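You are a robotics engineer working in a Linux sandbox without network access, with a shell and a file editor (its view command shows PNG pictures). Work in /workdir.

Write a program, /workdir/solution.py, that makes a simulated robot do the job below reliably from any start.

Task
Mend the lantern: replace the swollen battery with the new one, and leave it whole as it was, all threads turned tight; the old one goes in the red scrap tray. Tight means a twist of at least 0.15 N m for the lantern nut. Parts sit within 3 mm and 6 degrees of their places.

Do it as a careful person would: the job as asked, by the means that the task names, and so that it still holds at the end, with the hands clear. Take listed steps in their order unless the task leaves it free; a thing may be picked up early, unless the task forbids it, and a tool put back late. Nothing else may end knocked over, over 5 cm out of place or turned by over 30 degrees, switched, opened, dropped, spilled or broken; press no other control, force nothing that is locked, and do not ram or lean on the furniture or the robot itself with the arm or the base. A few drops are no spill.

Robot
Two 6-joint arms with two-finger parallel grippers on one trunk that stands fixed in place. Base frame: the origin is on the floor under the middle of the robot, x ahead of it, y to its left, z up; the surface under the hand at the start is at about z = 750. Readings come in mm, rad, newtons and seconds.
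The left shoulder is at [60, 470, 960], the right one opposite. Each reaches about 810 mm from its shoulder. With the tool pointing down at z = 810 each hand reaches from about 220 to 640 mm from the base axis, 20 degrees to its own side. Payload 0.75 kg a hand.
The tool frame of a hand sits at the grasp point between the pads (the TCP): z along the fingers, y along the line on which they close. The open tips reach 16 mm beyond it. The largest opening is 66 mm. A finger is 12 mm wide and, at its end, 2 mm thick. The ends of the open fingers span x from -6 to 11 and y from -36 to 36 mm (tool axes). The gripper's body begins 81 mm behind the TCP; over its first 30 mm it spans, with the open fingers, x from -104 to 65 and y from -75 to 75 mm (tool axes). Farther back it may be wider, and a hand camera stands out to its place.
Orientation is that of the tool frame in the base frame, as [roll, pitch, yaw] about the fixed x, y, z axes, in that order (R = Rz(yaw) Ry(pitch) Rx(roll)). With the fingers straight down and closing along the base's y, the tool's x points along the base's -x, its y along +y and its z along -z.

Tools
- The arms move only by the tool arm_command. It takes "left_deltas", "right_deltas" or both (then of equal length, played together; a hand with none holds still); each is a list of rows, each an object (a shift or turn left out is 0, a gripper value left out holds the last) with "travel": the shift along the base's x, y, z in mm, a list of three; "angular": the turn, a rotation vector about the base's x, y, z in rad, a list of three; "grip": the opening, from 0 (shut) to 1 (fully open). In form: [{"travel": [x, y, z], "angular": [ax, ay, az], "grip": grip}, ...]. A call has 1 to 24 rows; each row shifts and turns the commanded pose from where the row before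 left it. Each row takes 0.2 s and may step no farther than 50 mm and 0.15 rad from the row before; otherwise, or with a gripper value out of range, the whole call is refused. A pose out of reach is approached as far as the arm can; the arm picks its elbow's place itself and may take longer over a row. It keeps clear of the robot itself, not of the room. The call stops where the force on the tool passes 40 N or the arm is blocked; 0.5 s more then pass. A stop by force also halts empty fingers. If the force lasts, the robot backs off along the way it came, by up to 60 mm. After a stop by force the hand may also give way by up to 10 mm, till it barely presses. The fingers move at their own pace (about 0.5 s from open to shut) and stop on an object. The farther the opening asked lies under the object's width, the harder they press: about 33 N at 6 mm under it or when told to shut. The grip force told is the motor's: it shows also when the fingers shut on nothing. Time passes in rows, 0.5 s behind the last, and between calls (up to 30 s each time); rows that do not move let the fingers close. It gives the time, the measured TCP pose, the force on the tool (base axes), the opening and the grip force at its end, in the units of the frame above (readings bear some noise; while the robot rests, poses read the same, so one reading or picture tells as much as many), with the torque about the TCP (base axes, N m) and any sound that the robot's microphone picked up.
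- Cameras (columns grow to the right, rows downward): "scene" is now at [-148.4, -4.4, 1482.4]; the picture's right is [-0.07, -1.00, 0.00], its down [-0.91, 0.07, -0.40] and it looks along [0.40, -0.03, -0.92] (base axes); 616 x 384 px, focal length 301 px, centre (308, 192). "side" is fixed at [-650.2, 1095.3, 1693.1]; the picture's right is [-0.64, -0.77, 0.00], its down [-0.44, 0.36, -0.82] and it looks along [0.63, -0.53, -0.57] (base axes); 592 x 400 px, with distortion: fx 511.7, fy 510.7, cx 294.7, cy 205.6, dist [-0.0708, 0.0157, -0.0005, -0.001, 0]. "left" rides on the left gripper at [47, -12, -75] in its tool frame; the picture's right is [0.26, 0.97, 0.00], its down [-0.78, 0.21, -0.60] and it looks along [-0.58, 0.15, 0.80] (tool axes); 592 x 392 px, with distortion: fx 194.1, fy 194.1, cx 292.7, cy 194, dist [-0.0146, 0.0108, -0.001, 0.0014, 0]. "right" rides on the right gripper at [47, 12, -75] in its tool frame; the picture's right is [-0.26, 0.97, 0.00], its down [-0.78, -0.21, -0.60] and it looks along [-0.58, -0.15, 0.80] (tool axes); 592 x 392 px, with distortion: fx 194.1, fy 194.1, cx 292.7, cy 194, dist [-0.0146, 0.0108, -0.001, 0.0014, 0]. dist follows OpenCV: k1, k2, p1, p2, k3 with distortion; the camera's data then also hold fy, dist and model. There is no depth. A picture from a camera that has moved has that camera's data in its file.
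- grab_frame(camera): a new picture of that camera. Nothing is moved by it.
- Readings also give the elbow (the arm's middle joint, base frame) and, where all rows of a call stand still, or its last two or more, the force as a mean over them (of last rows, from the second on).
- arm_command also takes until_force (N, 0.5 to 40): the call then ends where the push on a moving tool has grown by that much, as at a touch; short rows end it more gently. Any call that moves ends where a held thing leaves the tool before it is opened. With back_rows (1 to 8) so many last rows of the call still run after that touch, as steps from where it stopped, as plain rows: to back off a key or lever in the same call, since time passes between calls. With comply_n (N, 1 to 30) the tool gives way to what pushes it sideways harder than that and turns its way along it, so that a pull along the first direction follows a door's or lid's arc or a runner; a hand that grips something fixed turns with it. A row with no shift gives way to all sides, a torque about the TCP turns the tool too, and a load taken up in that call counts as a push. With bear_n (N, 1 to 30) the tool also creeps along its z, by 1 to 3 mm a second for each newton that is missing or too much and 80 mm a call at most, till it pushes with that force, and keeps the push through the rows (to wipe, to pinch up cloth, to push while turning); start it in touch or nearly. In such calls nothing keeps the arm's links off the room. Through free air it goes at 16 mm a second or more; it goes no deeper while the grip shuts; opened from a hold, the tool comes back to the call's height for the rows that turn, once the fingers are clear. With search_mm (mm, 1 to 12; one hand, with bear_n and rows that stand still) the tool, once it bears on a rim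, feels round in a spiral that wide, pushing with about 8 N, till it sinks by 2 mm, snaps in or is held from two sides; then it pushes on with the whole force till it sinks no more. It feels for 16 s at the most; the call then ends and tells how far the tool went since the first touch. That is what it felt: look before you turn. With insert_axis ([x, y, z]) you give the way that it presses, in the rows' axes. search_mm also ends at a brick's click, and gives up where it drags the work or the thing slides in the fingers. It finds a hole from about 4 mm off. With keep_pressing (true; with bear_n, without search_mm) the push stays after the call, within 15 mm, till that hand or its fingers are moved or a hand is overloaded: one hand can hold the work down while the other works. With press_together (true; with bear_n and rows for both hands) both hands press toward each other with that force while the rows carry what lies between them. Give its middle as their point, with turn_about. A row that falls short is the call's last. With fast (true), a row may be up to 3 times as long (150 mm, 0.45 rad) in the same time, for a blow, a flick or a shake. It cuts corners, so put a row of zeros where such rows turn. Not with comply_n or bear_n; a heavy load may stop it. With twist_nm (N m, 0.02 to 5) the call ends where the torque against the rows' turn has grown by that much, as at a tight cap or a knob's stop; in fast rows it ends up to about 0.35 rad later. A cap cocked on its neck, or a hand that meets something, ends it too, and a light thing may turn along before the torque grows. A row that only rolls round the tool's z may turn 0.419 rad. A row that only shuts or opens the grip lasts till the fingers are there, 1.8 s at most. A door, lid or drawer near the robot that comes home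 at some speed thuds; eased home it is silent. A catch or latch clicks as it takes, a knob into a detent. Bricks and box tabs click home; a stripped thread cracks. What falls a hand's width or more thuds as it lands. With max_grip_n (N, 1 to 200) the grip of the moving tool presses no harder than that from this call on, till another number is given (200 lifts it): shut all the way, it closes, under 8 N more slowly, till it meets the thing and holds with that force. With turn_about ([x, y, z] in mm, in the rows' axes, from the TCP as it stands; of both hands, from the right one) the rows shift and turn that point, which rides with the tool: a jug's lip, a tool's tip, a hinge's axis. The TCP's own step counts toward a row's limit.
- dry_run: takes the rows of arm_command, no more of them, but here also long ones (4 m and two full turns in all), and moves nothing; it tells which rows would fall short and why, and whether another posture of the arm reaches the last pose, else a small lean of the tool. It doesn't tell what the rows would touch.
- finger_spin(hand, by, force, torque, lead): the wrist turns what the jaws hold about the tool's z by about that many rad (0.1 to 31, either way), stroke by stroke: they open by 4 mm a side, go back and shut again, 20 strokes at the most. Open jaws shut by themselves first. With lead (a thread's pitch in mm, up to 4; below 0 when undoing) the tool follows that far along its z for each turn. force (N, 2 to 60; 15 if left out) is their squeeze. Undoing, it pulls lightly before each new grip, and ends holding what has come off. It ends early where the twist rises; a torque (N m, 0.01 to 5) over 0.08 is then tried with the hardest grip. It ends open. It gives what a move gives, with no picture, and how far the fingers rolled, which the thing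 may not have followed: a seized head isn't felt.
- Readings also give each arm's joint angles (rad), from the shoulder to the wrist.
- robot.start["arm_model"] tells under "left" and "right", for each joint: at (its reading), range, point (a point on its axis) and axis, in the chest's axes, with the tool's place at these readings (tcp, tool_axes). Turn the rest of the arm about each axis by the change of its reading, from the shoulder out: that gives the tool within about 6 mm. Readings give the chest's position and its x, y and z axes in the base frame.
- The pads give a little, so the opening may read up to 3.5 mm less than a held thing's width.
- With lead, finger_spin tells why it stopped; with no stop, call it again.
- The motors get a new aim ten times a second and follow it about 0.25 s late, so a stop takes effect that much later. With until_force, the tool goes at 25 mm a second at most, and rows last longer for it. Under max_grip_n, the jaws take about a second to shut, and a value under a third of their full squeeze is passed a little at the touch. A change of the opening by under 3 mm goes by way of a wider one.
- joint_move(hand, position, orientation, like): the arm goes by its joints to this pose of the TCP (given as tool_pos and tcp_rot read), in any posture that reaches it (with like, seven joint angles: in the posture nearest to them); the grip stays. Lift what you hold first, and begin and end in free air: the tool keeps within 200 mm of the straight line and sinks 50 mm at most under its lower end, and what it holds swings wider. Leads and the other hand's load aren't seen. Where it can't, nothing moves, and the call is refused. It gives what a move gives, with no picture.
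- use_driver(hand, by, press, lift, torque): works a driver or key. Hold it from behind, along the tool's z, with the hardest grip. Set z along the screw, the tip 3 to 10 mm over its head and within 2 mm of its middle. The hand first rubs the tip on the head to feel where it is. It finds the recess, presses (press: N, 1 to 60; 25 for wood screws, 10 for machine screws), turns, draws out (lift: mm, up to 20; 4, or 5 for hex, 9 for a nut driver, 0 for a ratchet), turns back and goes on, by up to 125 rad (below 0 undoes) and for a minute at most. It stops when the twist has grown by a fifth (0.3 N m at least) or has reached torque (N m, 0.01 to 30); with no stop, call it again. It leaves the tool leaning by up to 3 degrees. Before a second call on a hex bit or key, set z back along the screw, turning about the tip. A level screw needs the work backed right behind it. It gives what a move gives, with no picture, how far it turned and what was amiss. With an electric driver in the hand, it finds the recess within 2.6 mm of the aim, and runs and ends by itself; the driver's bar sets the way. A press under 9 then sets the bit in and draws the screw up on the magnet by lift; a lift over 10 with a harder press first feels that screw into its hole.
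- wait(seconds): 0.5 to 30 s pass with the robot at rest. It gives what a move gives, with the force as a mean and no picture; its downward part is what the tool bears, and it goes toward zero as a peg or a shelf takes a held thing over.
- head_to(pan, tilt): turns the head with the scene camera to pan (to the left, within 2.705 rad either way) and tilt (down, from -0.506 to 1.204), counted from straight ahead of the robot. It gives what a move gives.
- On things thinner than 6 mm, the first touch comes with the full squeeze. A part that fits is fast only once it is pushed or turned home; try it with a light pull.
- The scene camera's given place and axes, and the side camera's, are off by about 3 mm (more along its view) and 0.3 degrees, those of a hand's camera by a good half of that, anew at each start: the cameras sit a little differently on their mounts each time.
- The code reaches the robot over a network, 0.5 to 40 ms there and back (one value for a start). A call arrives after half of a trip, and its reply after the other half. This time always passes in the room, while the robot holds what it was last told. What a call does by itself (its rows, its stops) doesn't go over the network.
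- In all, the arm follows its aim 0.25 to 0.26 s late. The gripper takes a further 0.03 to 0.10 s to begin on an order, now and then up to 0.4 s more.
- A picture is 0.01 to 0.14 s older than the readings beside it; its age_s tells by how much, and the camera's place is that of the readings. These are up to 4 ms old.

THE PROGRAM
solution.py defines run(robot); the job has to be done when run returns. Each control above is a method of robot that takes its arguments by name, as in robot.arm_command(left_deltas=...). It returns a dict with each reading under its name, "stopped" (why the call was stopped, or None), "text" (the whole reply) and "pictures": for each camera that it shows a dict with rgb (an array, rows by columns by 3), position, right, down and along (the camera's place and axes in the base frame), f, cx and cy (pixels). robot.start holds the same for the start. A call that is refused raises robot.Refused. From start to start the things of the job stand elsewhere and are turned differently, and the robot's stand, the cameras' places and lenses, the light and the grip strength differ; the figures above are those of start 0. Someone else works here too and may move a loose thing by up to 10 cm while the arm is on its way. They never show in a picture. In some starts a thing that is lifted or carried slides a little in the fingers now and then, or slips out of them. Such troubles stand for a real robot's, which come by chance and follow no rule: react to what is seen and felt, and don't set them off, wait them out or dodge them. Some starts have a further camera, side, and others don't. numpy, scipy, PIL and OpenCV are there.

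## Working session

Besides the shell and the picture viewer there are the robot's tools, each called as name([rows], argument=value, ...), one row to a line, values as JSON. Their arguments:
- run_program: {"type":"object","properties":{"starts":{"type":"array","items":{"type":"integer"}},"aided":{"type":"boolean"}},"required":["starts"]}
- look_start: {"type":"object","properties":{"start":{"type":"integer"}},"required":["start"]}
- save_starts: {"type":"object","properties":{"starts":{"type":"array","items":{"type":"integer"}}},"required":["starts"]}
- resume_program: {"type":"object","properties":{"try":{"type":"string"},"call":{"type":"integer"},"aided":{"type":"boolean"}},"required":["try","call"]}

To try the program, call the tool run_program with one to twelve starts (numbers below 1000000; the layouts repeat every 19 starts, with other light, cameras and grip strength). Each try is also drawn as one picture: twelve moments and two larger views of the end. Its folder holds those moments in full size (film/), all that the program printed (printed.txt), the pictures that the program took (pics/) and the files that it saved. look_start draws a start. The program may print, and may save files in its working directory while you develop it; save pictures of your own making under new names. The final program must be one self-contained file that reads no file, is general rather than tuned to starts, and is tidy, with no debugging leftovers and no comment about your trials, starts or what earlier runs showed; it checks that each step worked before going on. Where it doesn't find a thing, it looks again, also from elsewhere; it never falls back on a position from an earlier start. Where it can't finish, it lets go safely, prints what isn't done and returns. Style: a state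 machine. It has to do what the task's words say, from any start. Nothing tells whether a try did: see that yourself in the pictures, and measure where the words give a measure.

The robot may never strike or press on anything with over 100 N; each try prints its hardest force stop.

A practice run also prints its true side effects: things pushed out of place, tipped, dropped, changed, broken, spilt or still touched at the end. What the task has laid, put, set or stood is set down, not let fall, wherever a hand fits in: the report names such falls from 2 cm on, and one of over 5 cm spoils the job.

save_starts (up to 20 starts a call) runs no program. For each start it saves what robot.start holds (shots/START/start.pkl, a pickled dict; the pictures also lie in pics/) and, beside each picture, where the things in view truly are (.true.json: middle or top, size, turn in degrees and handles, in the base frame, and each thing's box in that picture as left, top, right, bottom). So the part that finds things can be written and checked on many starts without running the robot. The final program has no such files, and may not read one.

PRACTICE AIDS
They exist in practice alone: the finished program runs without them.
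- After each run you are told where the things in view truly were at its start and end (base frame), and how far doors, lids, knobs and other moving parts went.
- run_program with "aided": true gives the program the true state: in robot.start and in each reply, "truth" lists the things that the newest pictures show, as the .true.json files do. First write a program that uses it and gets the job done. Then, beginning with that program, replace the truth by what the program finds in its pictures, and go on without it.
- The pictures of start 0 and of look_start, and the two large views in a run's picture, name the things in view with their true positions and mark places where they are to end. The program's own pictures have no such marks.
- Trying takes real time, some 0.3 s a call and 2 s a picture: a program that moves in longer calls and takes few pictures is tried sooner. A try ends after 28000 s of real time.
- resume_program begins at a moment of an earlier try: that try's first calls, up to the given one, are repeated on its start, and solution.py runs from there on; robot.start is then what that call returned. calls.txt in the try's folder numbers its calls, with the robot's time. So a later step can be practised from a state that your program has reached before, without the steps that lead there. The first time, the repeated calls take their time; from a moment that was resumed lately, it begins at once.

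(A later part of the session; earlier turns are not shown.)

```bash
cd /workdir; cat src/d_world.py src/e_arm.py
```

```text
# -------------------------------------------------------------------------------------- estimation

JOINT_PLAY = np.array([0.003, 0.003, 0.003, 0.015, 0.015, 0.015])


def cross_matrix(v):
    return np.cross(np.eye(3), v)


def nudged(T, change):
    return pose(T[:3, 3] + change[3:], turn(change[:3]) @ T[:3, :3])


def twist_matrix(axes, point):
    """Maps a turn about `point` and a shift, both given in `axes`, to a twist about the origin."""
    return np.block([[axes, np.zeros((3, 3))], [cross_matrix(point) @ axes, axes]])


class Frame:
    """An estimated pose that rides on a parent frame, or on none."""

    def __init__(self, world, anchor, spread, parent=None):
        self.world, self.anchor, self.parent = world, anchor, parent
        self.slots = world.allot(spread)

    def carrier(self):
        return self.parent.pose() if self.parent else np.eye(4)

    def local(self):
        return nudged(self.anchor, self.world.state[self.slots])

    def pose(self):
        return self.carrier() @ self.local()

    def jacobian(self):
        """The frame's twist for each change of the world's state."""
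        J = self.parent.jacobian() if self.parent else np.zeros((6, len(self.world.state)))
        J[:, self.slots] += twist_matrix(self.carrier()[:3, :3], self.pose()[:3, 3])
        return J


class Camera(Frame):
    """A camera's frame. It is oriented once it has seen the board."""

    oriented = False


class Thing(Frame):
    """A thing of the job. It stands free, sits on another thing or is held."""

    known = doubtful = has_fallen = False
    hint = None    # where the last search saw something like it, though not well enough

    def __init__(self, world, shape, level=FLOOR):
        super().__init__(world, np.eye(4), np.zeros(6))
        self.shape, self.name, self.level = shape, shape.name, level
        self.skin = np.concatenate([solid.skin() for solid in shape.solids] or [np.zeros((0, 3))])

    def family(self):
        return [self] + [thing for thing in self.world.things if thing.parent is self and thing.known]

    def points(self):
        return apply(self.pose(), self.skin)

    def loosen(self, spread):
        spread = np.array(spread, float)
        if not self.shape.period and not self.parent:
            spread[2] = 0
        self.world.covariance[self.slots, self.slots] += spread ** 2

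    def put(self, local, spread, parent=None):
        """Forgets the thing's pose and starts anew from this one."""
        world = self.world
        self.anchor, self.parent, self.known = local, parent, True
        world.state[self.slots] = world.covariance[self.slots, :] = world.covariance[:, self.slots] = 0
        self.loosen(spread)

    def lies(self):
        return self.pose()[2, 2] < 0.5

    def rest(self):
        """Of its poses over the ground, standing or toppled, the one that is most like its present one."""
        rests = [np.eye(4)] + [rest for rest, _ in self.shape.falls]
        return max(rests, key=lambda rest: rest[2, :3] @ self.pose()[2, :3])

    def lose(self):
        """Takes the thing to have landed in some way, somewhere near where it was."""
        self.put(self.pose(), SLIDING)
        self.known, self.doubtful, self.has_fallen = False, True, True

    def hand_over(self, parent, spread):
        """Lets the thing ride on another parent from where it is."""
        world, here, J = self.world, self.pose(), self.jacobian()
        self.parent = parent
        self.anchor, world.state[self.slots] = inverse(self.carrier()) @ here, 0
        change = np.eye(len(world.state))
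        change[self.slots] = np.linalg.solve(twist_matrix(self.carrier()[:3, :3], here[:3, 3]),
                                             J - parent.jacobian())
        world.covariance = change @ world.covariance @ change.T
        self.loosen(spread)


class World:
    """The Kalman filter over all frames, and the ways to see things in a picture."""

    def __init__(self):
        self.state, self.covariance, self.things = np.zeros(0), np.zeros((0, 0)), []
        self.board, self.tray = self.add(BOARD), self.add(TRAY, TABLE)
        self.base, self.deck, self.globe, self.nut, self.new, self.old = (
            self.add(shape) for shape in (BASE, DECK, GLOBE, NUT, NEW, OLD))
        self.green = self.base, self.deck, self.globe
        self.first_picture = self.changes = None    # the head's first picture, and where its last like one differs

    def add(self, shape, level=FLOOR):
        self.things.append(Thing(self, shape, level))
        return self.things[-1]

    def allot(self, spread):
        slots = len(self.state) + np.arange(len(spread))
        self.state = np.pad(self.state, (0, len(spread)))
        self.covariance = np.pad(self.covariance, (0, len(spread)))
        self.covariance[slots, slots] = np.square(spread)
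        return slots

    def save(self):
        return self.state.copy(), self.covariance.copy(), [(t.anchor, t.parent, t.known) for t in self.things]

    def restore(self, saved):
        self.state, self.covariance = saved[0].copy(), saved[1].copy()
        for thing, kept in zip(self.things, saved[2]):
            thing.anchor, thing.parent, thing.known = kept

    def on_board(self, points, margin=0.0):
        local = np.abs(apply(inverse(self.board.pose()), points))
        return (local[..., 0] < 210 - margin) & (local[..., 1] < 105 - margin)

    def note_changes(self, picture):
        self.first_picture = self.first_picture or picture
        self.changes = picture.changes(self.first_picture)

    def has_changed(self, points):
        picture = self.first_picture
        return picture.read(self.changes, picture.project(apply(inverse(picture.given), points)))

    def outline(self, picture, camera, things):
        """The features of these things, cut down to the edges that the picture should show."""
        eye, to_camera = camera.pose()[:3, 3], inverse(camera.pose())
        blockers = [(thing, inverse(thing.pose())) for thing in self.things[1:] if thing.known]
        items = []
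        for thing, feature in [(thing, feature) for thing in things for feature in thing.shape.features]:
            edges = moved(thing.pose(), feature.edges)
            sight, seen = unit(edges[:, 0] - eye), apply(to_camera, edges[:, 0])
            facing, pixels = (sight[:, None] * edges[:, 3:]).sum(-1) < 0, picture.project(seen)
            keep = np.flatnonzero((facing[:, 0] != facing[:, 1]) & (seen[:, 2] > 20) & picture.shows(pixels)
                                  & (np.abs((sight * edges[:, 1]).sum(1)) < 0.93))
            if len(keep) < 6 or np.ptp(pixels, axis=0).max() < 4.5:
                continue
            keep = keep[::1 + int(1 / (np.median(np.linalg.norm(np.diff(pixels, axis=0), axis=1)) + 0.1))]
            beside = edges[keep, 0] + 1.2 * unit(edges[keep, 2])
            within = picture.project(apply(to_camera, edges[keep, 0] - 2 * feature.sign * unit(edges[keep, 2])))
            clear = ~picture.read(picture.glare, within) | (feature.channel == 'light')
            ground = eye + (beside - eye) * (FLOOR - eye[2]) / (beside[:, 2:] - eye[2])
            if feature.against == BOARD.name:
                clear &= self.on_board(ground, 2)
            elif feature.against == 'table':
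                clear &= ~self.on_board(ground, -2) & thing.has_fallen & (thing.parent is None)
            for other, to_other in blockers:
                entry = np.min([solid.entry(*apply(to_other, [eye]), apply(to_other, beside))
                                for solid in other.shape.solids], axis=0)
                clear &= entry > 1 - 1.5 / np.linalg.norm(beside - eye, axis=1)
                if feature.against in (BOARD.name, 'table') or feature.against == 'no green' and other in self.green:
                    clear &= np.isinf(entry)
                elif feature.against == other.name:
                    clear &= np.isfinite(entry)
            if clear.sum() >= 6:
                items.append((thing, feature._replace(edges=feature.edges[keep[clear]])))
        return items

    def fit(self, picture, camera, outline):
        """Corrects the state by the edges that `outline()` lists.

        Returns the share of those edges that were found where they belong, and how many there are.
        """
        prior, identity = self.state.copy(), np.eye(len(self.state))
        for stage, share in enumerate((1, 0.6, 0.3, 0.1, 0)):
            if stage % 2 == 0:
                items = outline()
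            if not items:
                return 0.0, 0
            terms = [self.measure(picture, camera, frame, feature, share) for frame, feature in items]
            linear = self.state.copy()
            for narrowing in (1, 0.8, 0.6, 0.5):
                information, pull = 0 * identity, 0 * prior
                for (_, feature), (rows, J, offset, found, reach, _) in zip(items, terms):
                    scale = np.maximum(0.3 * reach * narrowing, feature.blur)
                    miss = (offset - rows @ (J @ (self.state - linear))) / scale
                    weight = found / (scale * (1 + miss ** 2)) ** 2 * min(1, 20 / len(rows))
                    rows_1 = np.column_stack([rows, offset + rows @ (J @ (linear - prior))])
                    sums = weight @ rows_1    # blur widens or narrows each feature as a whole
                    moments = rows_1.T @ (rows_1 * weight[:, None]) - np.outer(sums, sums) / (weight.sum() + 20)
                    information += J.T @ moments[:6, :6] @ J
                    pull += J.T @ moments[:6, 6]
                posterior = np.linalg.solve(identity + self.covariance @ information, self.covariance)
                self.state = prior + posterior @ pull
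        self.covariance = (posterior + posterior.T) / 2
        shares = [np.mean(found & stepped & (np.abs(offset) < 0.6 + feature.blur))
                  for (_, feature), (_, _, offset, found, _, stepped) in zip(items, terms)]
        counts = [len(feature.edges) for _, feature in items]
        return np.average(shares, weights=np.minimum(counts, 30)), sum(counts)

    def measure(self, picture, camera, frame, feature, share):
        """Looks for a feature's edges, as far off as `share` of their uncertainty allows."""
        view = camera.pose()
        edges = moved(inverse(view) @ frame.pose(), feature.edges)
        pixels, normals = picture.trace(edges)
        slopes = ((picture.project(edges[:, :1] + 0.01 * np.eye(3)) - pixels[:, None]) * normals[:, None]).sum(-1)
        slopes = slopes @ view[:3, :3].T / 0.01
        rows = np.hstack([np.cross(apply(view, edges[:, 0]), slopes), slopes])
        J = frame.jacobian() - camera.jacobian()
        spread = np.sqrt(np.maximum((rows @ (J @ self.covariance @ J.T) * rows).sum(1), 0))
        reach = 1.6 + feature.blur + share * np.minimum(2.5 * spread, 30)
        offset, found = picture.find_edges(feature, pixels, normals, reach)
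        return rows, J, offset, found, reach, picture.has_step(feature, pixels, normals, np.full(len(pixels), 2.0))

    def seeds(self, picture, camera, thing, height, channel, grain):
        """The points at this height over the work place where the picture has the channel's colour."""
        seeds = np.mgrid[150:760:grain, -600:600:grain, 0:1].reshape(3, -1).T + Z * thing.level
        if thing.has_fallen:
            seeds[~self.on_board(seeds), 2] = TABLE
            seeds = seeds[self.on_board(seeds) | self.on_board(seeds, -160) & self.has_changed(seeds + Z * height)]
        elif thing is not self.board:
            seeds = seeds[self.on_board(seeds, -330 if thing is self.tray else -40 * (channel != 'dark'))]
        seeds += Z * height
        pixels = picture.project(apply(inverse(camera.pose()), seeds))
        coloured = picture.read(picture.channels[channel], pixels) > CHANNELS[channel].level
        return seeds[picture.shows(pixels) & coloured]

    def guesses(self, picture, camera, thing):
        """The few poses of a free-standing thing and its riders that suit the picture's colours best."""
        to_camera, shape = inverse(camera.pose()), thing.shape
        riders = [(t.shape, np.eye(4) if t is thing else t.local()) for t in thing.family()
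                  if t is thing or t not in (self.old, self.new)]
        features = [(feature._replace(edges=feature.edges[::2 + len(feature.edges) // 100]), local)
                    for rider, local in riders for feature in rider.features[:None if rider.falls else 1]
                    if feature.against != TRAY.name and (feature.against != 'table' or thing.has_fallen)]
        top, on_top = max(riders, key=lambda rider: rider[1][2, 3])
        size = np.linalg.norm(shape.features[0].edges[:, 0, :2], axis=1).max()
        found = []
        for rest, marks in [(np.eye(4), top.marks), *shape.falls * thing.has_fallen]:
            for mark, channel in marks:
                mark = apply(on_top, mark)
                seeds = self.seeds(picture, camera, thing, apply(rest, mark)[2], channel, shape.grain)
                is_off = ~self.on_board(seeds) & thing.has_fallen
                counts = {BOARD.name: ~is_off, 'table': is_off}
                for yaw in np.arange(0, shape.period or 1e-9, min(0.25, 1.2 * shape.grain / size + 0.03)):
                    spin = upright((0, 0, 0), yaw) @ rest
                    places = seeds - apply(spin, mark)
                    shifts = places @ to_camera[:3, :3].T
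                    hits, shown = sum(picture.support(feature, to_camera @ spin @ local, shifts, shape.grain)
                                      * counts.get(feature.against, 1) for feature, local in features)
                    share = hits / (shown + 6)
                    found += [(share[k], shifted(spin, places[k])) for k in np.argsort(-share)[:6]]
        best = []
        for score, guess in sorted(found, key=lambda item: -item[0])[:60]:
            if (len(best) < 4 + 4 * thing.has_fallen and score > 0.15
                    and all(apart(guess, T) > 10 or angle_between(guess, T) > 0.6 for T in best)
                    and self.has_room(thing, guess, -6) and not self.is_twin(picture, camera, thing, guess)):
                best.append(guess)
        return best

    def find_leaflet(self, picture, camera):
        """How far left of the board's middle the white leaflet begins: at the board's end, if that can't be seen."""
        board, steps = self.board.pose(), np.arange(222, 340, 2)
        points = [[(x * np.sign(board[1, 0]), y, TABLE - FLOOR) for x in steps] for y in range(-70, 71, 10)]
        light = picture.read(picture.channels['light'], picture.project(apply(inverse(camera.pose()) @ board, points)))
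        white = light > (np.median(light.min(1)) + np.median(light[:, -10:])) / 2 + 5
        return np.percentile(steps[white.argmax(1)], 15) - 3

    def has_room(self, thing, T, least):
        """Whether the thing could be at this pose without running into another that stands free."""
        return all(room(other.shape.solids, other.pose(), apply(T, thing.skin)) > least for other in self.things[2:]
< truncated lines 284-319 >
... nonlocal best, outcome
            share, count = self.fit(picture, camera, lambda: self.outline(picture, camera, thing.family()))
            score = share * min(1, count / enough) - handicap * max(1, 60 / (count + 1))
            if score > best and (not search or self.has_room(thing, thing.pose(), -4)):
                best, outcome = score, self.save()
            self.restore(before)
            return count

        best, before, outcome = 0, self.save(), None
        expected = attempt(0) if thing.known else 0
        for worth, handicap, set_up in self.second_tries(picture, camera, thing) if thing.known else ():
            if best < worth:
                set_up()
                attempt(handicap)
        guesses = self.guesses(picture, camera, thing) if search and best < 0.72 else []
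        thing.hint = apply(guesses[0], thing.shape.marks[0][0]) if guesses else None
        for guess in guesses:
            period, change = thing.shape.period or 1e-6, yaw_of(thing.pose()) - yaw_of(guess)
            guess = guess @ upright((0, 0, 0), period * round(change / period))    # the nearest yaw that looks alike
            lies, strayed = guess[2, 2] < 0.5, thing.has_fallen * min(1, apart(guess, thing.pose()) / 250)
            thing.put(guess, ASKEW if lies else SLIDING * [1, 1, 2, *[thing.shape.grain / 3] * 3])
            attempt(0.1 + 0.05 * strayed, 100 if lies else 35)
        if best < (0.45 if search or thing is self.board else 0.3):
            thing.doubtful |= (best < 0.13 and expected >= 30 and not thing.parent
                               and thing is not self.board and self.in_view(picture, camera, thing))
            return False
        self.restore(outcome)
        thing.doubtful = False
        return True

    def fills_tray(self, picture, camera):
        """Whether something that is not red lies in the scrap tray."""
        points = np.mgrid[-44:45:4, -44:45:4, 18:19].reshape(3, -1).T
        pixels = picture.project(apply(inverse(camera.pose()) @ self.tray.pose(), points))
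        warm = picture.read(picture.channels['warm'], pixels)
        return np.mean(warm < 0.3 * np.percentile(warm, 75)) > 0.03


# -------------------------------------------------------------------------------------------- arms

JOINTS = [0, 1, 3, 4, 5, 6]    # the moving joints among the seven that are read
FULL_GAP = 66.0
WRIST = 199.7    # from the wrist's middle to the TCP
REACH = 598.0    # from the shoulder to the wrist's middle
BEND = 2.08    # the greatest angle between the forearm and the tool
ROLL = 2.8    # the last joint's range, either way
STILL = dict(travel=[0, 0, 0])
DRIFT = np.array([0.002, 0.002, 0.002, 0.8, 0.8, 0.8])    # what the model of an arm's errors misses


class Setback(Exception):
    """A step did not work out. The job goes on from a fresh look."""


class Doubt(Setback):
    """A setback after which a thing has to be found anew."""

    def __init__(self, thing, message):
        super().__init__(message)
        thing.doubtful = True


class Linkage:
    """An arm's joints, with their estimated errors: the tool's true pose for any readings."""

    def __init__(self, world, start, side):
        model, chest = start['arm_model'][side], np.array(start['chest position'])
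        self.zero, self.points, self.axes = (np.array(model[key], float)[JOINTS] for key in ('at', 'point', 'axis'))
        self.points, self.axes = self.points + chest, unit(self.axes)
        self.home = pose(model['tcp'] + chest, nearest_rotation(np.transpose(model['tool_axes'])))
        self.shoulder, self.angles, self.world = self.points[1], self.zero, world
        self.offsets = world.allot(np.zeros(6))
        T, twists = self.chain(self.unchain(pose((400, 0.2 * self.shoulder[1], 900), DOWN), self.zero))
        slopes = twists[3:] - cross_matrix(T[:3, 3]) @ twists[:3]    # the errors turn the tool more than they shift it
        world.covariance[np.ix_(self.offsets, self.offsets)] = np.linalg.inv(np.eye(6) / 0.06 ** 2
                                                                              + slopes.T @ slopes / 6 ** 2)
        self.stand = world.allot(np.full(3, 3.0))
        self.drift = world.allot(DRIFT)

    def chain(self, angles):
        """The tool's pose at these exact angles, and each joint's twist."""
        T, axes, points = np.eye(4), [], []
        for axis, point, angle in zip(self.axes, self.points, angles - self.zero):
            axes.append(T[:3, :3] @ axis)
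            points.append(apply(T, point))
            R = turn(axis * angle)
            T = T @ pose(point - R @ point, R)
        return T @ self.home, np.hstack([axes, np.cross(points, axes)]).T

    def unchain(self, goal, angles):
        """The exact angles near these that give the pose."""
        for _ in range(25):
            T, twists = self.chain(angles)
            J = np.vstack([twists[:3] * 300, twists[3:] - cross_matrix(T[:3, 3]) @ twists[:3]])
            miss = np.r_[turn_of(goal @ inverse(T)) * 300, goal[:3, 3] - T[:3, 3]]
            if np.abs(miss).max() < 0.02:
                break
            step = np.linalg.solve(J.T @ J + np.eye(6), J.T @ miss)
            angles = angles + step * min(1, 0.2 / np.abs(step).max())
        return angles

    def errors(self):
        state = self.world.state
        return state[self.offsets], state[self.drift] + np.r_[0, 0, 0, state[self.stand]]

    def pose(self):
        offsets, drift = self.errors()
        return nudged(self.chain(self.angles + offsets)[0], drift)

    def solve(self, goal, near):
        """The readings at which the tool is truly at the goal."""
        offsets, drift = self.errors()
        return self.unchain(nudged(goal, -drift), near + offsets) - offsets

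    def jacobian(self):
        T, twists = self.chain(self.angles + self.errors()[0])
        J = np.zeros((6, len(self.world.state)))
        J[:, self.offsets] = twists
        J[3:, self.stand] = np.eye(3)
        J[:, self.drift] = twist_matrix(np.eye(3), T[:3, 3])
        return J

    def loosen(self, spread):
        self.world.covariance[self.offsets, self.offsets] += np.square(spread)

    def tilt(self, by):
        """Takes the tool to be turned by this much more than was thought."""
        angles = self.angles + self.errors()[0]
        goal = nudged(self.chain(angles)[0], np.r_[by, 0, 0, 0])
        self.world.state[self.offsets] += self.unchain(goal, angles) - angles

    def wander(self, distance):
        """Lets the drift fade and grow unknown as the tool moves on."""
        world, kept = self.world, np.exp(-0.03 - distance / 400)
        world.state[self.drift] *= kept
        world.covariance[self.drift, :] *= kept
        world.covariance[:, self.drift] *= kept
        world.covariance[self.drift, self.drift] += (1 - kept ** 2) * DRIFT ** 2


class Arm:
    """Moves one tool to true poses, leading each joint by what its friction makes it lag."""

    def __init__(self, robot, world, side):
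        self.robot, self.side, self.load, self.views = robot, side, None, 0
        self.parked = self.pressing = False
        self.opening = FULL_GAP    # the gap with which the fingers last went round something
        self.tool = Linkage(world, robot.start, side)
        self.learned = np.zeros((2, 6))
        self.take(robot.start)
        self.command = self.last_view = self.reading
        mount = inverse(self.reading) @ Picture(robot.start['pictures'][side]).given
        self.camera = Camera(world, mount, [0.003] * 3 + [2.0] * 3, self.tool)

    def take(self, reply):
        side = self.side
        axes = Rotation.from_euler('xyz', reply[side + '_tcp_rot']).as_matrix()
        self.reading, self.joints = pose(reply[side + '_tool_pos'], axes), reply[side + '_joint angles']
        self.tool.angles = self.tool.unchain(self.reading, np.array(self.joints)[JOINTS])
        self.gap, self.stopped = reply[side + '_finger_gap'], reply.get('stopped')
        self.twist, self.fell_short = reply[side + '_wrist_torque'][2], 'out of reach' in reply.get('text', '')

    def picture(self):
        step = inverse(self.last_view) @ self.reading
        self.tool.wander(np.linalg.norm(step[:3, 3]) + 30 * np.linalg.norm(turn_of(step)))
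        self.last_view, self.views = self.reading, self.views + 1
        return Picture(self.robot.grab_frame(camera=self.side)['pictures'][self.side])

    def pose(self):
        return self.tool.pose()

    def wrist(self, T):
        """From the shoulder to the wrist, with the tool at T."""
        return T[:3, 3] - WRIST * T[:3, 2] - self.tool.shoulder

    def heading(self, T):
        """The bearing of the arm and the roll of its wrist, with the tool at T."""
        x, y, _ = self.wrist(T)
        return np.arctan2(y, x), wrap(yaw_of(T[:3, :3] @ DOWN) - np.arctan2(y, x))

    def forearm(self, T):
        """The forearm's direction, with the tool at T."""
        wrist = self.wrist(T)
        slope = np.arcsin(unit(wrist)[2]) - np.arccos(min(1, np.linalg.norm(wrist) / (REACH + 8)))
        return unit(wrist * [1, 1, 0]) * np.cos(slope) + Z * np.sin(slope)

    def bend(self, T):
        return np.arccos(self.forearm(T) @ T[:3, 2])

    def drawn_in(self, T):
        x, y, z = self.wrist(T)
        return shifted(T, np.array([x, y, 0]) * min(0, np.sqrt(REACH ** 2 - z ** 2) / np.hypot(x, y) - 1))

    def in_reach(self, T):
        """The pose, drawn level towards the shoulder and turned towards the forearm as far as the joints need it."""
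        T = self.drawn_in(T)
        ease = unit(np.cross(T[:3, 2], self.forearm(T))) * max(0, self.bend(T) - BEND)
        return self.drawn_in(pose(T[:3, 3], turn(ease) @ T[:3, :3]))

    def path(self, start, goal, step):
        """Poses along the straight way, easing in and out, with the wrist rolling within its range."""
        yaws = [sum(self.heading(T)) for T in (start, goal)]
        a, b = (np.r_[T[:3, 3], turn_of(turn(-Z * yaw) @ T[:3, :3] @ DOWN), yaw] for T, yaw in zip((start, goal), yaws))
        count = int(max(np.linalg.norm((b - a)[:3]) / step, np.linalg.norm((b - a)[3:]) / 0.13)) + 1
        shares = np.cumsum([0.5] + [1] * (count - 1) + [0.5]) / count if count > 1 else [1]
        return [self.in_reach(pose(v[:3], turn(Z * v[6]) @ turn(v[3:6]) @ DOWN))
                for v in (a + (b - a) * share for share in shares)]

    def lag(self, way):
        """By how much each joint's aim has to lead it, moving this way (-1, 0 or 1)."""
        sag = 8.3e-5 * np.linalg.norm(self.wrist(self.reading)[:2])
        ahead, back = self.learned + [[0.003, 0.002, 0.002, 0.004, 0.007, 0.005],
                                      [-0.003, -0.004 - sag, -0.018, -0.004, -0.007, -0.005]]
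        return (ahead + back) / 2 + way * (ahead - back) / 2

    def send(self, rows):
        """Plays rows. The robot's command stays where a row fell short, or at the measured pose after a stop."""
        self.parked = False
        for k in range(0, len(rows), 24):
            before = self.tool.angles
            self.take(self.robot.arm_command(**{self.side + '_deltas': rows[k:k + 24]}))
            if self.stopped or self.fell_short:
                lag = self.lag(np.sign(self.tool.angles - before))
                self.command = self.reading if self.stopped else self.tool.chain(self.tool.angles + lag)[0]
                break

    def rows_to(self, aim, shift=0.0):
        """The rows that take the command to these joint angles, and on by a shift."""
        goal = shifted(self.tool.chain(aim)[0], shift)
        travel, angular = goal[:3, 3] - self.command[:3, 3], turn_of(goal @ inverse(self.command))
        count = int(max(np.linalg.norm(travel) / 48, np.linalg.norm(angular) / 0.148)) + 1
        self.command, self.pressing = goal, False
        return [dict(travel=(travel / count).tolist(), angular=(angular / count).tolist()) for _ in range(count)]

    def line(self, goal, step=30.0, gap=None, free=True):
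        """Moves straight to a true pose. `free` says that nothing will be touched on the way."""
        angles, rows = self.tool.angles, []
        for T in self.path(self.pose(), goal, step):
            following = self.tool.solve(T, angles)
            way = np.sign(following - angles) * (np.abs(following - angles) > 0.0008)
            angles = np.where(way, following, angles)
            rows += self.rows_to(angles + self.lag(way))
        if gap is not None:
            rows[0]['grip'], self.opening = gap / FULL_GAP, gap
        self.send(rows + [STILL])
        if self.stopped or self.fell_short and not self.is_at(self.in_reach(goal), 15, 15):
            raise Setback(f'the {self.side} arm did not get there: {self.stopped or "out of reach"}')
        if free and not self.fell_short:
            short = np.clip(0.25 * (angles - self.tool.angles), -0.002, 0.002)
            self.learned = np.clip(self.learned + short * [way > 0, way < 0], -0.015, 0.015)

    def is_at(self, goal, level, height=2.0):
        here = self.pose()
        return (apart(here, goal) < level and abs(here[2, 3] - goal[2, 3]) < height
                and angle_between(goal, here) < 0.012 * level)

    def settle(self, goal, level):
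        """Corrects in free air until the tool is this near to the goal, or as near as it gets."""
        for _ in range(6):
            if not self.is_at(self.in_reach(goal), level):
                self.line(goal)

    def bear(self, force=0.0, lean=0.0):
        """Rows that make the tool press down with about this force and lean towards a shift, or rest."""
        lever = np.linalg.norm(self.wrist(self.reading)[:2])
        push = np.array([0, lever / 265e3, 290 / 227e3, 0, 0, 0]) * force
        rows = self.rows_to(self.tool.angles + self.lag(np.array([0, force > 0, 0, 0, 0, 0])) + push, lean)
        self.pressing = force > 0
        return rows

    def roll(self, yaw, rate=0.41):
        """Rows that turn only the wrist's last joint, by this angle about the upward vertical."""
        count = int(abs(yaw) / rate) + 1
        vector = -self.command[:3, 2] * yaw
        self.command = pose(self.command[:3, 3], turn(vector) @ self.command[:3, :3])
        return [dict(angular=(vector / count).tolist()) for _ in range(count)]

    def clamps(self, thing):
        """Whether the fingers stand as far apart as they do on this thing."""
        return any(abs(self.gap - width) < 4 for width in thing.shape.grip.widths)

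    def grip(self, gap):
        self.send([dict(grip=min(1.0, gap / FULL_GAP))])

    def rest_at(self, position):
        """Goes by the joints to a pose nearby that is given outright, so that the command is exactly known."""
        self.take(self.robot.joint_move(hand=self.side, position=list(position), orientation=[np.pi, 0.0, np.pi],
                                        like=list(self.joints)))
        self.command, self.parked = self.reading if self.stopped else pose(position, DOWN), True
```

```bash
cd /workdir; cat src/f_plan.py src/g_hands.py
```

```text
# ---------------------------------------------------------------------------------------- planning

# A place for a thing: its pose on what it will rest on (None: the work place), and how far above
# that pose the thing is free of it.
Place = namedtuple('Place', 'local parent rise')
Move = namedtuple('Move', 'arm hold place')
TRUNK = np.mgrid[104:165:20, -450:601:12, 837:838].reshape(3, -1).T    # the robot keeps its hands out of this edge


def first(option):
    return option[0]


def pose_of(place):
    return place.parent.pose() @ place.local if place.parent else place.local


def holds_of(thing):
    """The tool's poses in the frame of a thing that it holds, as (cost, hold) pairs."""
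    grip = thing.shape.grip
    for rank, yaw in enumerate(grip.yaws):
        for lean in (0.8, 1.2, 1.57, 1.95, 2.3) if thing.lies() else (0,) if thing.shape is NUT else (0, 0.2, 0.4):
            for slant in {lean, -lean}:
                axes, cost = turn(Z * yaw) @ DOWN @ turn(Y * slant), rank // 2 * bool(thing.shape.period)
                if thing.lies():
                    yield from ((abs(z - 34) / 6, pose(Z * z - 15 * axes[:, 2], axes)) for z in (20, 37, 48))
                else:
                    yield cost + max(3 * (grip.lean - slant), 10 * (slant - grip.lean)), pose(Z * grip.height, axes)


def shortfall(value, least, wish):
    """A cost that is 0 from `wish` up, grows to 1 at `least` and is infinite under that."""
    return np.inf if value < least else max(0, (wish - value) / (wish - least)) ** 2


class Planner:
    """Chooses arms, grips, free spots and clear ways."""

    def __init__(self, world, arms):
        self.world, self.arms = world, arms
        self.leaflet = 220.0    # its distance from the board's middle
        self.slack = 0.0    # by how much the usual margins may be cut
        self.failures = []    # the arms and tool poses with which a grip or a fit has failed

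    def obstacles(self, *ignored):
        """Points on all things, on the trunk and on a wall for the leaflet that stands at the board's left end."""
        board = self.world.board.pose()
        wall = np.mgrid[0:1, -120:121:15, 0:271:15].reshape(3, -1).T + X * self.leaflet * np.sign(board[1, 0])
        return np.concatenate([TRUNK, apply(board, wall)] + [thing.points() for thing in self.world.things
                                                             if thing.known and thing not in ignored])

    def judge(self, thing, parent, slack=0, ignored=None):
        """A function for the cost of taking or leaving the thing at a place on this parent, infinite if none."""
        snug, slack = 1 - slack, slack + self.slack
        near = [other for other in parent.family() if other is not thing] if parent else []
        around, beneath = self.obstacles(thing, ignored, *near), [other.points() for other in near]
        gripper = gripper_solids(thing.shape.grip.opening)

        def effort(arm, hold, place):
            T = pose_of(place) @ hold
            cost = (3 * shortfall(REACH - np.linalg.norm(arm.wrist(raised(T, place.rise))), -slack, 30)
                    + 3 * shortfall(np.linalg.norm(arm.wrist(T)[:2]), 200, 280)
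                    + 3 * shortfall(ROLL - abs(arm.heading(T)[1]) + min(0, -0.9 - T[2, 2]), -slack / 50, ROLL)
                    + shortfall(-T[2, 2], 0.5, 0.6)
                    + shortfall(apply(T, [(-104, 0, -81), (65, 0, -68)])[:, 2].min() - FLOOR, 15, 40)
                    + 4 * sum(by is arm and apart(T, P) < 15 and angle_between(T, P) < 0.15 for by, P in self.failures)
                    + 2 * shortfall(arm.bend(T), 0.35, 0.55)
                    + 2 * shortfall(BEND - arm.bend(raised(T, max(place.rise, 40))), 0, 0.25))
            if cost < np.inf and beneath:
                cost += 3 * shortfall(room(gripper, T, np.concatenate(beneath)), snug, 9)
            for lift in (0, 40, 80):
                if cost < np.inf:
                    P = arm.in_reach(raised(T, lift))
                    cost += 4 * shortfall(min(room(gripper, P, around),
                                              room(thing.shape.solids, P @ inverse(hold), around) + 3), 4 - slack, 25)
            return cost
        return effort

    def holds(self, thing, places, ignored=None):
        """The ways to hold a thing at one of these places, as (cost, arm, hold), each arm's best first."""
        effort, options = self.judge(thing, places[0].parent, ignored=ignored), []
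        for arm in self.arms:
            found = [(cost + min(effort(arm, hold, place) for place in places), arm, hold)
                     for cost, hold in holds_of(thing)]
            options += sorted((option for option in found if option[0] < np.inf), key=first)[:16]
        return options

    def move(self, thing, holds, places, afterwards, slack):
        """The best way to take a thing by one of these holds to one of these (cost, place) pairs, or None.

        `afterwards(place)` is what a place will cost later on.
        """
        effort = self.judge(thing, places[0][1].parent, slack)
        options = [(taking + leaving + arm.parked, Move(arm, hold, place))
                   for taking, arm, hold in holds for leaving, place in places]
        best, least, tried, later = None, np.inf, 0, {}
        for cost, move in sorted(options, key=first):
            if cost >= least or tried > 400:
                break
            if afterwards and id(move.place) not in later:
                later[id(move.place)] = afterwards(move.place)
            cost += later.get(id(move.place), 0)
            if cost < least:
                cost += effort(*move)
                tried += cost < np.inf
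            if cost < least:
                best, least = move, cost
        return best

    def onward_cost(self, thing, places):
        """A function for the cost of taking the thing on from a spot to one of these places."""
        holds, effort = self.holds(thing, places), self.judge(thing, None)
        return lambda spot: min((cost + effort(arm, hold, spot) for cost, arm, hold in holds), default=np.inf)

    def hindrance(self, thing, other):
        """A function for how much harder it gets to take the other thing, with this one on a spot."""
        holds = sorted(self.holds(other, [Place(other.pose(), None, 20)], thing), key=first)[:4]
        gripper = gripper_solids(other.shape.grip.opening)

        def extra(spot):
            points = apply(spot.local, thing.skin)
            return min([15] + [cost - holds[0][0] + 4 * shortfall(room(gripper, other.pose() @ hold, points), 4, 25)
                               for cost, _, hold in holds])
        return extra if holds and not other.parent else None

    def spots(self, thing, rest=np.eye(4), later=()):
        """Free places on the board, as (cost, place) pairs, that leave room for the things set aside later."""
        world, board = self.world, self.world.board.pose()
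        taken = [apply(inverse(board), other.points())[:, :2] for other in world.things[1:]
                 if other.known and other is not thing and not other.parent]
        grid = np.mgrid[-190:191:10, -90:91:10].reshape(2, -1).T
        places = apply(board, np.column_stack([grid, 0 * grid[:, 0]]))
        far = np.array([np.linalg.norm(places[:, :2] - arm.tool.shoulder[:2], axis=1) for arm in self.arms])
        for item in (*later, thing):
            is_battery, tree, options = item in (world.old, world.new), cKDTree(np.concatenate(taken)), []
            foot = apply(rest, item.skin) if item is thing else item.skin
            foot = foot[ConvexHull(foot[:, :2]).vertices]
            foot = np.concatenate([foot + share * (np.roll(foot, 1, 0) - foot) for share in (0, 0.33, 0.67)])
            reach = np.clip(((far.max(0) if is_battery else far[0]) - 510) / 50, 0, None) ** 2
            for yaw in np.arange(8) * np.pi / 4 if item.shape.period else [0]:
                outline = grid[:, None] + apply(upright((0, 0, 0), yaw), foot)[:, :2]
                gap = np.minimum(tree.query(outline)[0].min(1), tree.query(grid)[0] - 10)
                rim = ([210, 105] - np.abs(outline)).min((1, 2))
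                cost = (8 * np.clip(1 - gap / (70 if item is world.nut else 40), 0, None) ** 2 + reach
                        + 3 * np.clip(1 - rim / 25, 0, None) ** 2 + np.minimum(gap, 100) / 100)
                cost += 4 * np.clip(1 - np.linalg.norm(places[:, :2] - world.base.pose()[:2, 3], axis=1) / 150, 0, None)
                options += [(cost[k], k, yaw, outline[k]) for k in np.flatnonzero((gap > 7) & (rim > 9))]
            options.sort(key=first)
            taken += [option[3] for option in options[:1]]
        return [(cost, Place(upright(places[k], yaw_of(board) + yaw + extra) @ rest, None, 20))
                for cost, k, yaw, _ in options[:3000 if thing.lies() else 500 if thing.shape.period else 50]
                for extra in ([0] if thing.shape.period else np.arange(8) * np.pi / 4)]

    def route(self, arm, goal, gap):
        """The two corners of the lowest clear way to the goal: up, across and down."""
        start, load = arm.pose(), arm.load
        points, gripper = self.obstacles(load), gripper_solids(gap)
        lowest = max(start[2, 3], goal[2, 3], FLOOR + (0 if load or arm.is_at(goal, 30, np.inf) else 190))
        for height in np.arange(lowest, max(lowest + 1, 1110), 12):
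            corners = [arm.in_reach(raised(T, height - T[2, 3])) for T in (start, goal)]
            way = arm.path(*corners, 12)
            if (all(room(gripper, T, points) > 10 for T in way)
                    and (not load or all(room(load.shape.solids, T @ load.local(), points) > 16 for T in way))):
                break
        return corners

    def sweep(self, arm, position, gap):
        """The widest range of yaws through which the tool can roll here, or None."""
        bearing = arm.heading(pose(position, DOWN))[0]
        yaws = bearing + np.linspace(-2.65, 2.65, 54)
        points, gripper = self.obstacles(*self.world.base.family(), self.world.nut), gripper_solids(gap)
        rooms = np.array([room(gripper, pose(position, turn(Z * yaw) @ DOWN), points) for yaw in yaws])
        for margin in (15, 5, -5, -15):
            ends = np.flatnonzero(np.diff(np.r_[0, rooms > margin, 0])).reshape(-1, 2)
            begin, end = max(ends, key=np.ptp, default=(0, 0))
            if end - begin > 20:
                return yaws[begin], yaws[end - 1]
        return None


# ---------------------------------------------------------------------------------------- handling

PARKS = dict(left=(300.0, 430.0, 1100.0), right=(300.0, -430.0, 1100.0))
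GAZES = ((0.1, 0.95), (0.4, 0.85), (-0.3, 1.05))    # the head's pan and tilt
OVERVIEWS = (('left', 60, 0), ('right', -90, 0), ('left', 110, -1.2), ('right', -150, 1.2), ('left', 0, 1.5),
             ('right', -60, -1.5))    # a hand, its place left of the board's middle and its yaw
NEAR = 40.0    # how far above a grip the hand takes its last look
NUDGES = [upright((x, y, 0), yaw) for x, y, yaw in (    # offsets for one try after another at a snug fit
    (0, 0, 0), (0, 0, 0), (1, 0, 0.02), (-1, 0, -0.02), (0, 1, -0.02), (0, -1, 0.02),
    (1.5, 1.5, 0), (-1.5, -1.5, 0), (1.5, -1.5, 0.04), (-1.5, 1.5, -0.04))]


class Hands:
    """Looking, going, taking and putting down, each with its own check."""

    def __init__(self, robot):
        self.robot, self.world = robot, World()
        self.head = Camera(self.world, np.eye(4), [0.005] * 3 + [3, 3, 4])
        self.arms = self.left, self.right = [Arm(robot, self.world, side) for side in PARKS]
        self.planner = Planner(self.world, self.arms)
        self.seats = {}    # each part's place in the lantern
        self.view = None    # the last picture and its camera

    # Looking

    def study(self, picture, camera, wanted):
        """Updates all that the picture shows and searches it for the wanted things. Returns what was seen."""
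        world, seen, self.view = self.world, [], (picture, camera)
        for thing in world.things:
            if not thing.parent and (thing.known or thing in wanted) and (camera.oriented or thing is world.board):
                if world.locate(picture, camera, thing, thing in wanted):
                    seen += thing.family()
                    camera.oriented = True
        return seen

    def look(self, arm, *wanted):
        if arm.load and not arm.clamps(arm.load):
            raise Setback(f'the {arm.load.name} has left the fingers')
        picture, world, held = arm.picture(), self.world, []
        if arm.views <= 3 and arm.gap > FULL_GAP - 2:
            world.fit(picture, arm.camera, lambda: [(arm.tool, Feature(finger_edges(arm.gap), 'light', -1))])
        for hull in finger_hulls(arm.gap):
            picture.cover(apply(inverse(arm.camera.local()), hull))
        if arm.load:
            arm.load.loosen(arm.load.shape.grip.play / 3)
            held = [arm.load] * world.locate(picture, arm.camera, arm.load)
            for solid in arm.load.shape.solids:
                picture.cover(apply(inverse(arm.camera.pose()) @ arm.load.pose(), solid.skin()))
        return held + self.study(picture, arm.camera, wanted)

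    def gaze(self, pan, tilt, *wanted):
        """Looks with the head, with both arms out of its way."""
        for arm in (self.right, self.left):
            self.park(arm)
        self.robot.head_to(pan=pan, tilt=tilt)
        picture = Picture(self.robot.grab_frame(camera='scene')['pictures']['scene'])
        self.head.anchor = picture.given
        if (pan, tilt) == GAZES[0]:
            self.world.note_changes(picture)
        return self.study(picture, self.head, wanted)

    def hover(self, arm, goal, *wanted):
        """Looks from a pose above all things."""
        self.cross(arm, arm.in_reach(goal), FULL_GAP)
        arm.line(arm.in_reach(goal))
        return self.look(arm, *wanted)

    def overview(self, side, left, yaw, *wanted):
        goal = pose(self.world.board.pose()[:3, 3] + (-50, left, 270), turn(Z * yaw) @ DOWN)
        return self.hover(getattr(self, side), goal, *wanted)

    def orient(self, arm):
        """Shows the board to a hand's camera that has not seen it yet."""
        for view in OVERVIEWS:
            if view[0] == arm.side and not arm.camera.oriented:
                self.overview(*view)
        if not arm.camera.oriented:
            raise Setback(f'the {arm.side} camera does not find the board')

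    def look_down(self, point, *wanted):
        """Looks down on a point of the work place with the free hand that is best placed for it."""
        goal = pose((point[0] - 25, min(point[1], self.world.board.pose()[1, 3] + 150), FLOOR + 190), DOWN)
        arm = min((arm for arm in self.arms if not arm.load),
                  key=lambda arm: np.linalg.norm(arm.wrist(goal)) + 100 * arm.parked)
        self.orient(arm)
        return self.hover(arm, goal, *wanted)

    def find(self, *things):
        """Looks with the head, then with the hands from several sides, until all these things are seen."""
        looks = [partial(self.gaze, *way) for way in GAZES]
        looks += [partial(self.overview, *view) for view in OVERVIEWS if not getattr(self, view[0]).load]
        missing = list(things)
        for look in looks:
            if missing and (self.world.board.known or look.func == self.gaze):
                seen = look(*missing)
                for thing in missing:
                    if thing not in seen and thing.has_fallen and thing.hint is not None:
                        seen += self.look_down(thing.hint, thing)
                missing = [thing for thing in missing if thing not in seen]
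        if missing:
            raise Setback('not found: ' + ', '.join(thing.name for thing in missing))

    def peer(self, thing, places, spread):
        """Looks down on the lantern and returns the one of these places in it that shows the thing, or None."""
        def score(place):
            world.restore(saved)
            thing.put(place.local, spread, place.parent)
            return world.fit(*self.view, lambda: world.outline(*self.view, [thing]))[0]

        world = self.world
        self.look_down(world.base.pose()[:3, 3])
        saved = world.save()
        best = max(places, key=score)
        if score(best) < 0.5:
            world.restore(saved)
            return None
        thing.doubtful = False
        return best

    # Going

    def park(self, arm):
        if not arm.parked:
            here, goal = arm.pose(), pose(PARKS[arm.side], DOWN)
            arm.line(raised(here, max(0, goal[2, 3] - here[2, 3])))
            arm.line(goal, 40)
            arm.rest_at(PARKS[arm.side])

    def cross(self, arm, goal, gap=None):
        """Goes up and across until it is over the goal, with the other arm out of the way."""
        self.park(self.left if arm is self.right else self.right)
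        up, over = self.planner.route(arm, goal, gap or arm.gap)
        if up[2, 3] > arm.pose()[2, 3] + 3:
            arm.line(raised(arm.pose(), up[2, 3] - arm.pose()[2, 3]), 20, free=False)
        arm.line(over, gap=gap)

    def follow(self, arm, goal, needed=None):
        """Looks again and returns the goal, unless a needed thing is gone or the goal has changed too much."""
        before = goal()
        if needed not in self.look(arm) + [None]:
            raise Doubt(needed.parent or needed, f'the {needed.name} is not where it was')
        if apart(before, goal()) > 18 or angle_between(before, goal()) > 0.35:
            raise Setback('the goal has moved')
        return goal()

    def travel(self, arm, goal, gap=None):
        """Crosses over to the goal and comes down to it, unless something in view is no longer in its place."""
        self.cross(arm, goal(), gap)
        if not arm.is_at(goal(), 8, 15):
            aim = self.follow(arm, goal)
            for thing in self.world.things[1:]:
                if thing.doubtful:
                    raise Setback(f'the {thing.name} has moved')
            arm.line(aim)

    def align(self, arm, goal, needed, level):
        """Looks and corrects until the tool is this near to the goal."""
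        for _ in range(4):
            aim = self.follow(arm, goal, needed)
            was_near = arm.is_at(arm.in_reach(aim), 4 * level, 6)
            arm.settle(aim, level)
            if was_near:
                return

    def lower(self, arm, goal, start, end, give=4):
        """Goes down in stages, to the end or until it lags by `give`. Returns its height over the goal."""
        for lift in np.linspace(start, end, int(abs(start - end) / 6) + 2)[1:]:
            arm.line(raised(goal, lift), 4, free=False)
            height = arm.pose()[2, 3] - goal[2, 3]
            if height > lift + give:
                break
        return height

    # Taking and putting down

    def holder(self, thing):
        return next((arm for arm in self.arms if arm.load is thing), None)

    def place_of(self, thing):
        return Place(thing.local(), thing.parent, self.seats[thing].rise if thing.parent is self.world.base else 20)

    def reach_round(self, arm, thing, hold):
        """Brings the open fingers round a thing."""
        def goal(lift=0.0):
            return raised(thing.pose() @ hold, lift)

        self.orient(arm)
        self.travel(arm, lambda: goal(NEAR), thing.shape.grip.opening)
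        self.align(arm, lambda: goal(NEAR), thing, 1.5)
        arm.line(goal(22), 10)
        if self.lower(arm, goal(), 22, 0, 8) > 8:
            self.planner.failures.append((arm, goal()))
            raise Doubt(thing, f'the fingers were held up over the {thing.name}')
        self.align(arm, goal, thing, 1.0)

    def close_on(self, arm, thing):
        arm.grip(0)
        if not arm.clamps(thing):
            self.planner.failures.append((arm, arm.pose()))
            raise Doubt(thing, f'the fingers closed to {arm.gap} mm on the {thing.name}')
        if thing.parent:
            thing.parent.loosen(SLIDING / 3)

    def take(self, arm, thing, hold):
        """Grips a thing and lifts it clear. If it slides in the fingers, it is put back."""
        self.reach_round(arm, thing, hold)
        self.close_on(arm, thing)
        place = self.place_of(thing)
        thing.hand_over(arm.tool, thing.shape.grip.play)
        arm.load, gripped = thing, thing.local()
        arm.line(raised(arm.pose(), place.rise), 8, free=False)
        if place.parent:
            place.parent.loosen(SLIDING / 2)
        if thing not in self.look(arm):
            raise Setback(f'the {thing.name} is not well in hand')
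        if (arm.pose() @ gripped - thing.pose())[2, 3] > 6:
            self.put_down(arm, place)
            raise Setback(f'the {thing.name} slid in the fingers')

    def seat(self, arm, place, depth=10):
        """Lowers the load to its place, and tries anew where it is held up. Tells whether it got there."""
        def goal(lift, nudge=np.eye(4)):
            return raised(pose_of(place) @ nudge, lift) @ inverse(thing.local())

        def height():
            return (thing.pose() - pose_of(place))[2, 3]

        thing, level = arm.load, 0.6 if place.parent is self.world.base else 2.5
        if apart(thing.pose(), pose_of(place)) > 4:
            self.travel(arm, lambda: goal(place.rise))
        for nudge in NUDGES:
            if height() > place.rise - 7:
                lift = place.rise
                self.align(arm, lambda: goal(lift, nudge), place.parent, level)
            else:    # part of the way in, where each further sideways move would drag the lantern along
                lift = height()
                arm.line(goal(lift, nudge), free=False)
            if self.planner.judge(thing, place.parent, slack=6)(arm, inverse(thing.local()), place) == np.inf:
                raise Setback(f'the place for the {thing.name} is no longer free')
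            self.lower(arm, goal(0, nudge), lift, -depth)
            if place.parent:
                place.parent.loosen(SLIDING / 3)
            self.look(arm)
            if height() < 2:
                return True
            arm.line(raised(arm.pose(), 6), 4, free=False)
        self.planner.failures.append((arm, goal(0)))
        return False

    def let_go(self, arm, place):
        thing, here = arm.load, arm.load.pose()
        arm.send(arm.bear())
        arm.grip(thing.shape.grip.opening)
        arm.load = None
        if place.parent is self.world.base:
            thing.put(place.local, SEATED * 3, place.parent)
        else:
            there = pose_of(place)
            here = pose((*here[:2, 3], there[2, 3]), turn(Z * yaw_of(here @ inverse(there))) @ there[:3, :3])
            thing.put(inverse(place.parent.pose()) @ here if place.parent else here, SLIDING / 2, place.parent)

    def put_down(self, arm, place):
        """Leaves the load at its place, if it goes there. Tells whether it did."""
        thing = arm.load
        if not self.seat(arm, place):
            return False
        self.let_go(arm, place)
        arm.line(raised(arm.pose(), NEAR), 10, free=False)
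        if thing not in self.look(arm):
            raise Doubt(thing.parent or thing, f'the {thing.name} is not where it was put')
        return True

    def carry(self, thing, places, afterwards=None):
        """Takes a thing to one of the places that `places()` offers. Tells whether it got there."""
        def plan(holds, slack):
            options = places()
            return options and self.planner.move(thing, holds, options, afterwards, slack)

        arm = self.holder(thing)
        if not arm:
            move = plan(self.planner.holds(thing, [self.place_of(thing)]), 0)
            if not move:
                return False
            arm = move.arm
            self.take(arm, thing, move.hold)
        move = plan([(0, arm, inverse(thing.local()))], 3)
        return bool(move) and self.put_down(arm, move.place)

    def set_aside(self, thing, later=(), afterwards=None):
        """Puts a thing on a free spot of the board, leaving room for the later ones if it can."""
        afterwards = afterwards or self.planner.hindrance(thing, self.world.new)
        for spared in (later, ()):
            if self.carry(thing, lambda: self.planner.spots(thing, thing.rest(), spared), afterwards):
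                return
        message = f'no arm can bring the {thing.name} to a free spot'
        raise Setback(message) if thing.parent else Doubt(thing, message)

    def make_room(self, thing):
        """Moves a part away that keeps the fingers from a thing."""
        world, here = self.world, [self.place_of(thing)]
        if not self.holder(thing) and not self.planner.holds(thing, here):
            for other in (world.nut, world.globe, world.deck, world.new):
                if other is not thing and not other.parent and self.planner.holds(thing, here, other):
                    return self.set_aside(other, afterwards=self.planner.hindrance(other, thing))

    def deliver(self, thing, places):
        """Takes a thing to one of these places, by way of a spot on the board where one grip can't do it."""
        self.make_room(thing)
        for _ in range(3):
            if self.carry(thing, lambda: places):
                return
            self.set_aside(thing, afterwards=self.planner.onward_cost(thing, [place for _, place in places[:16]]))
        raise Setback(f'no arm can bring the {thing.name} to its place')
```

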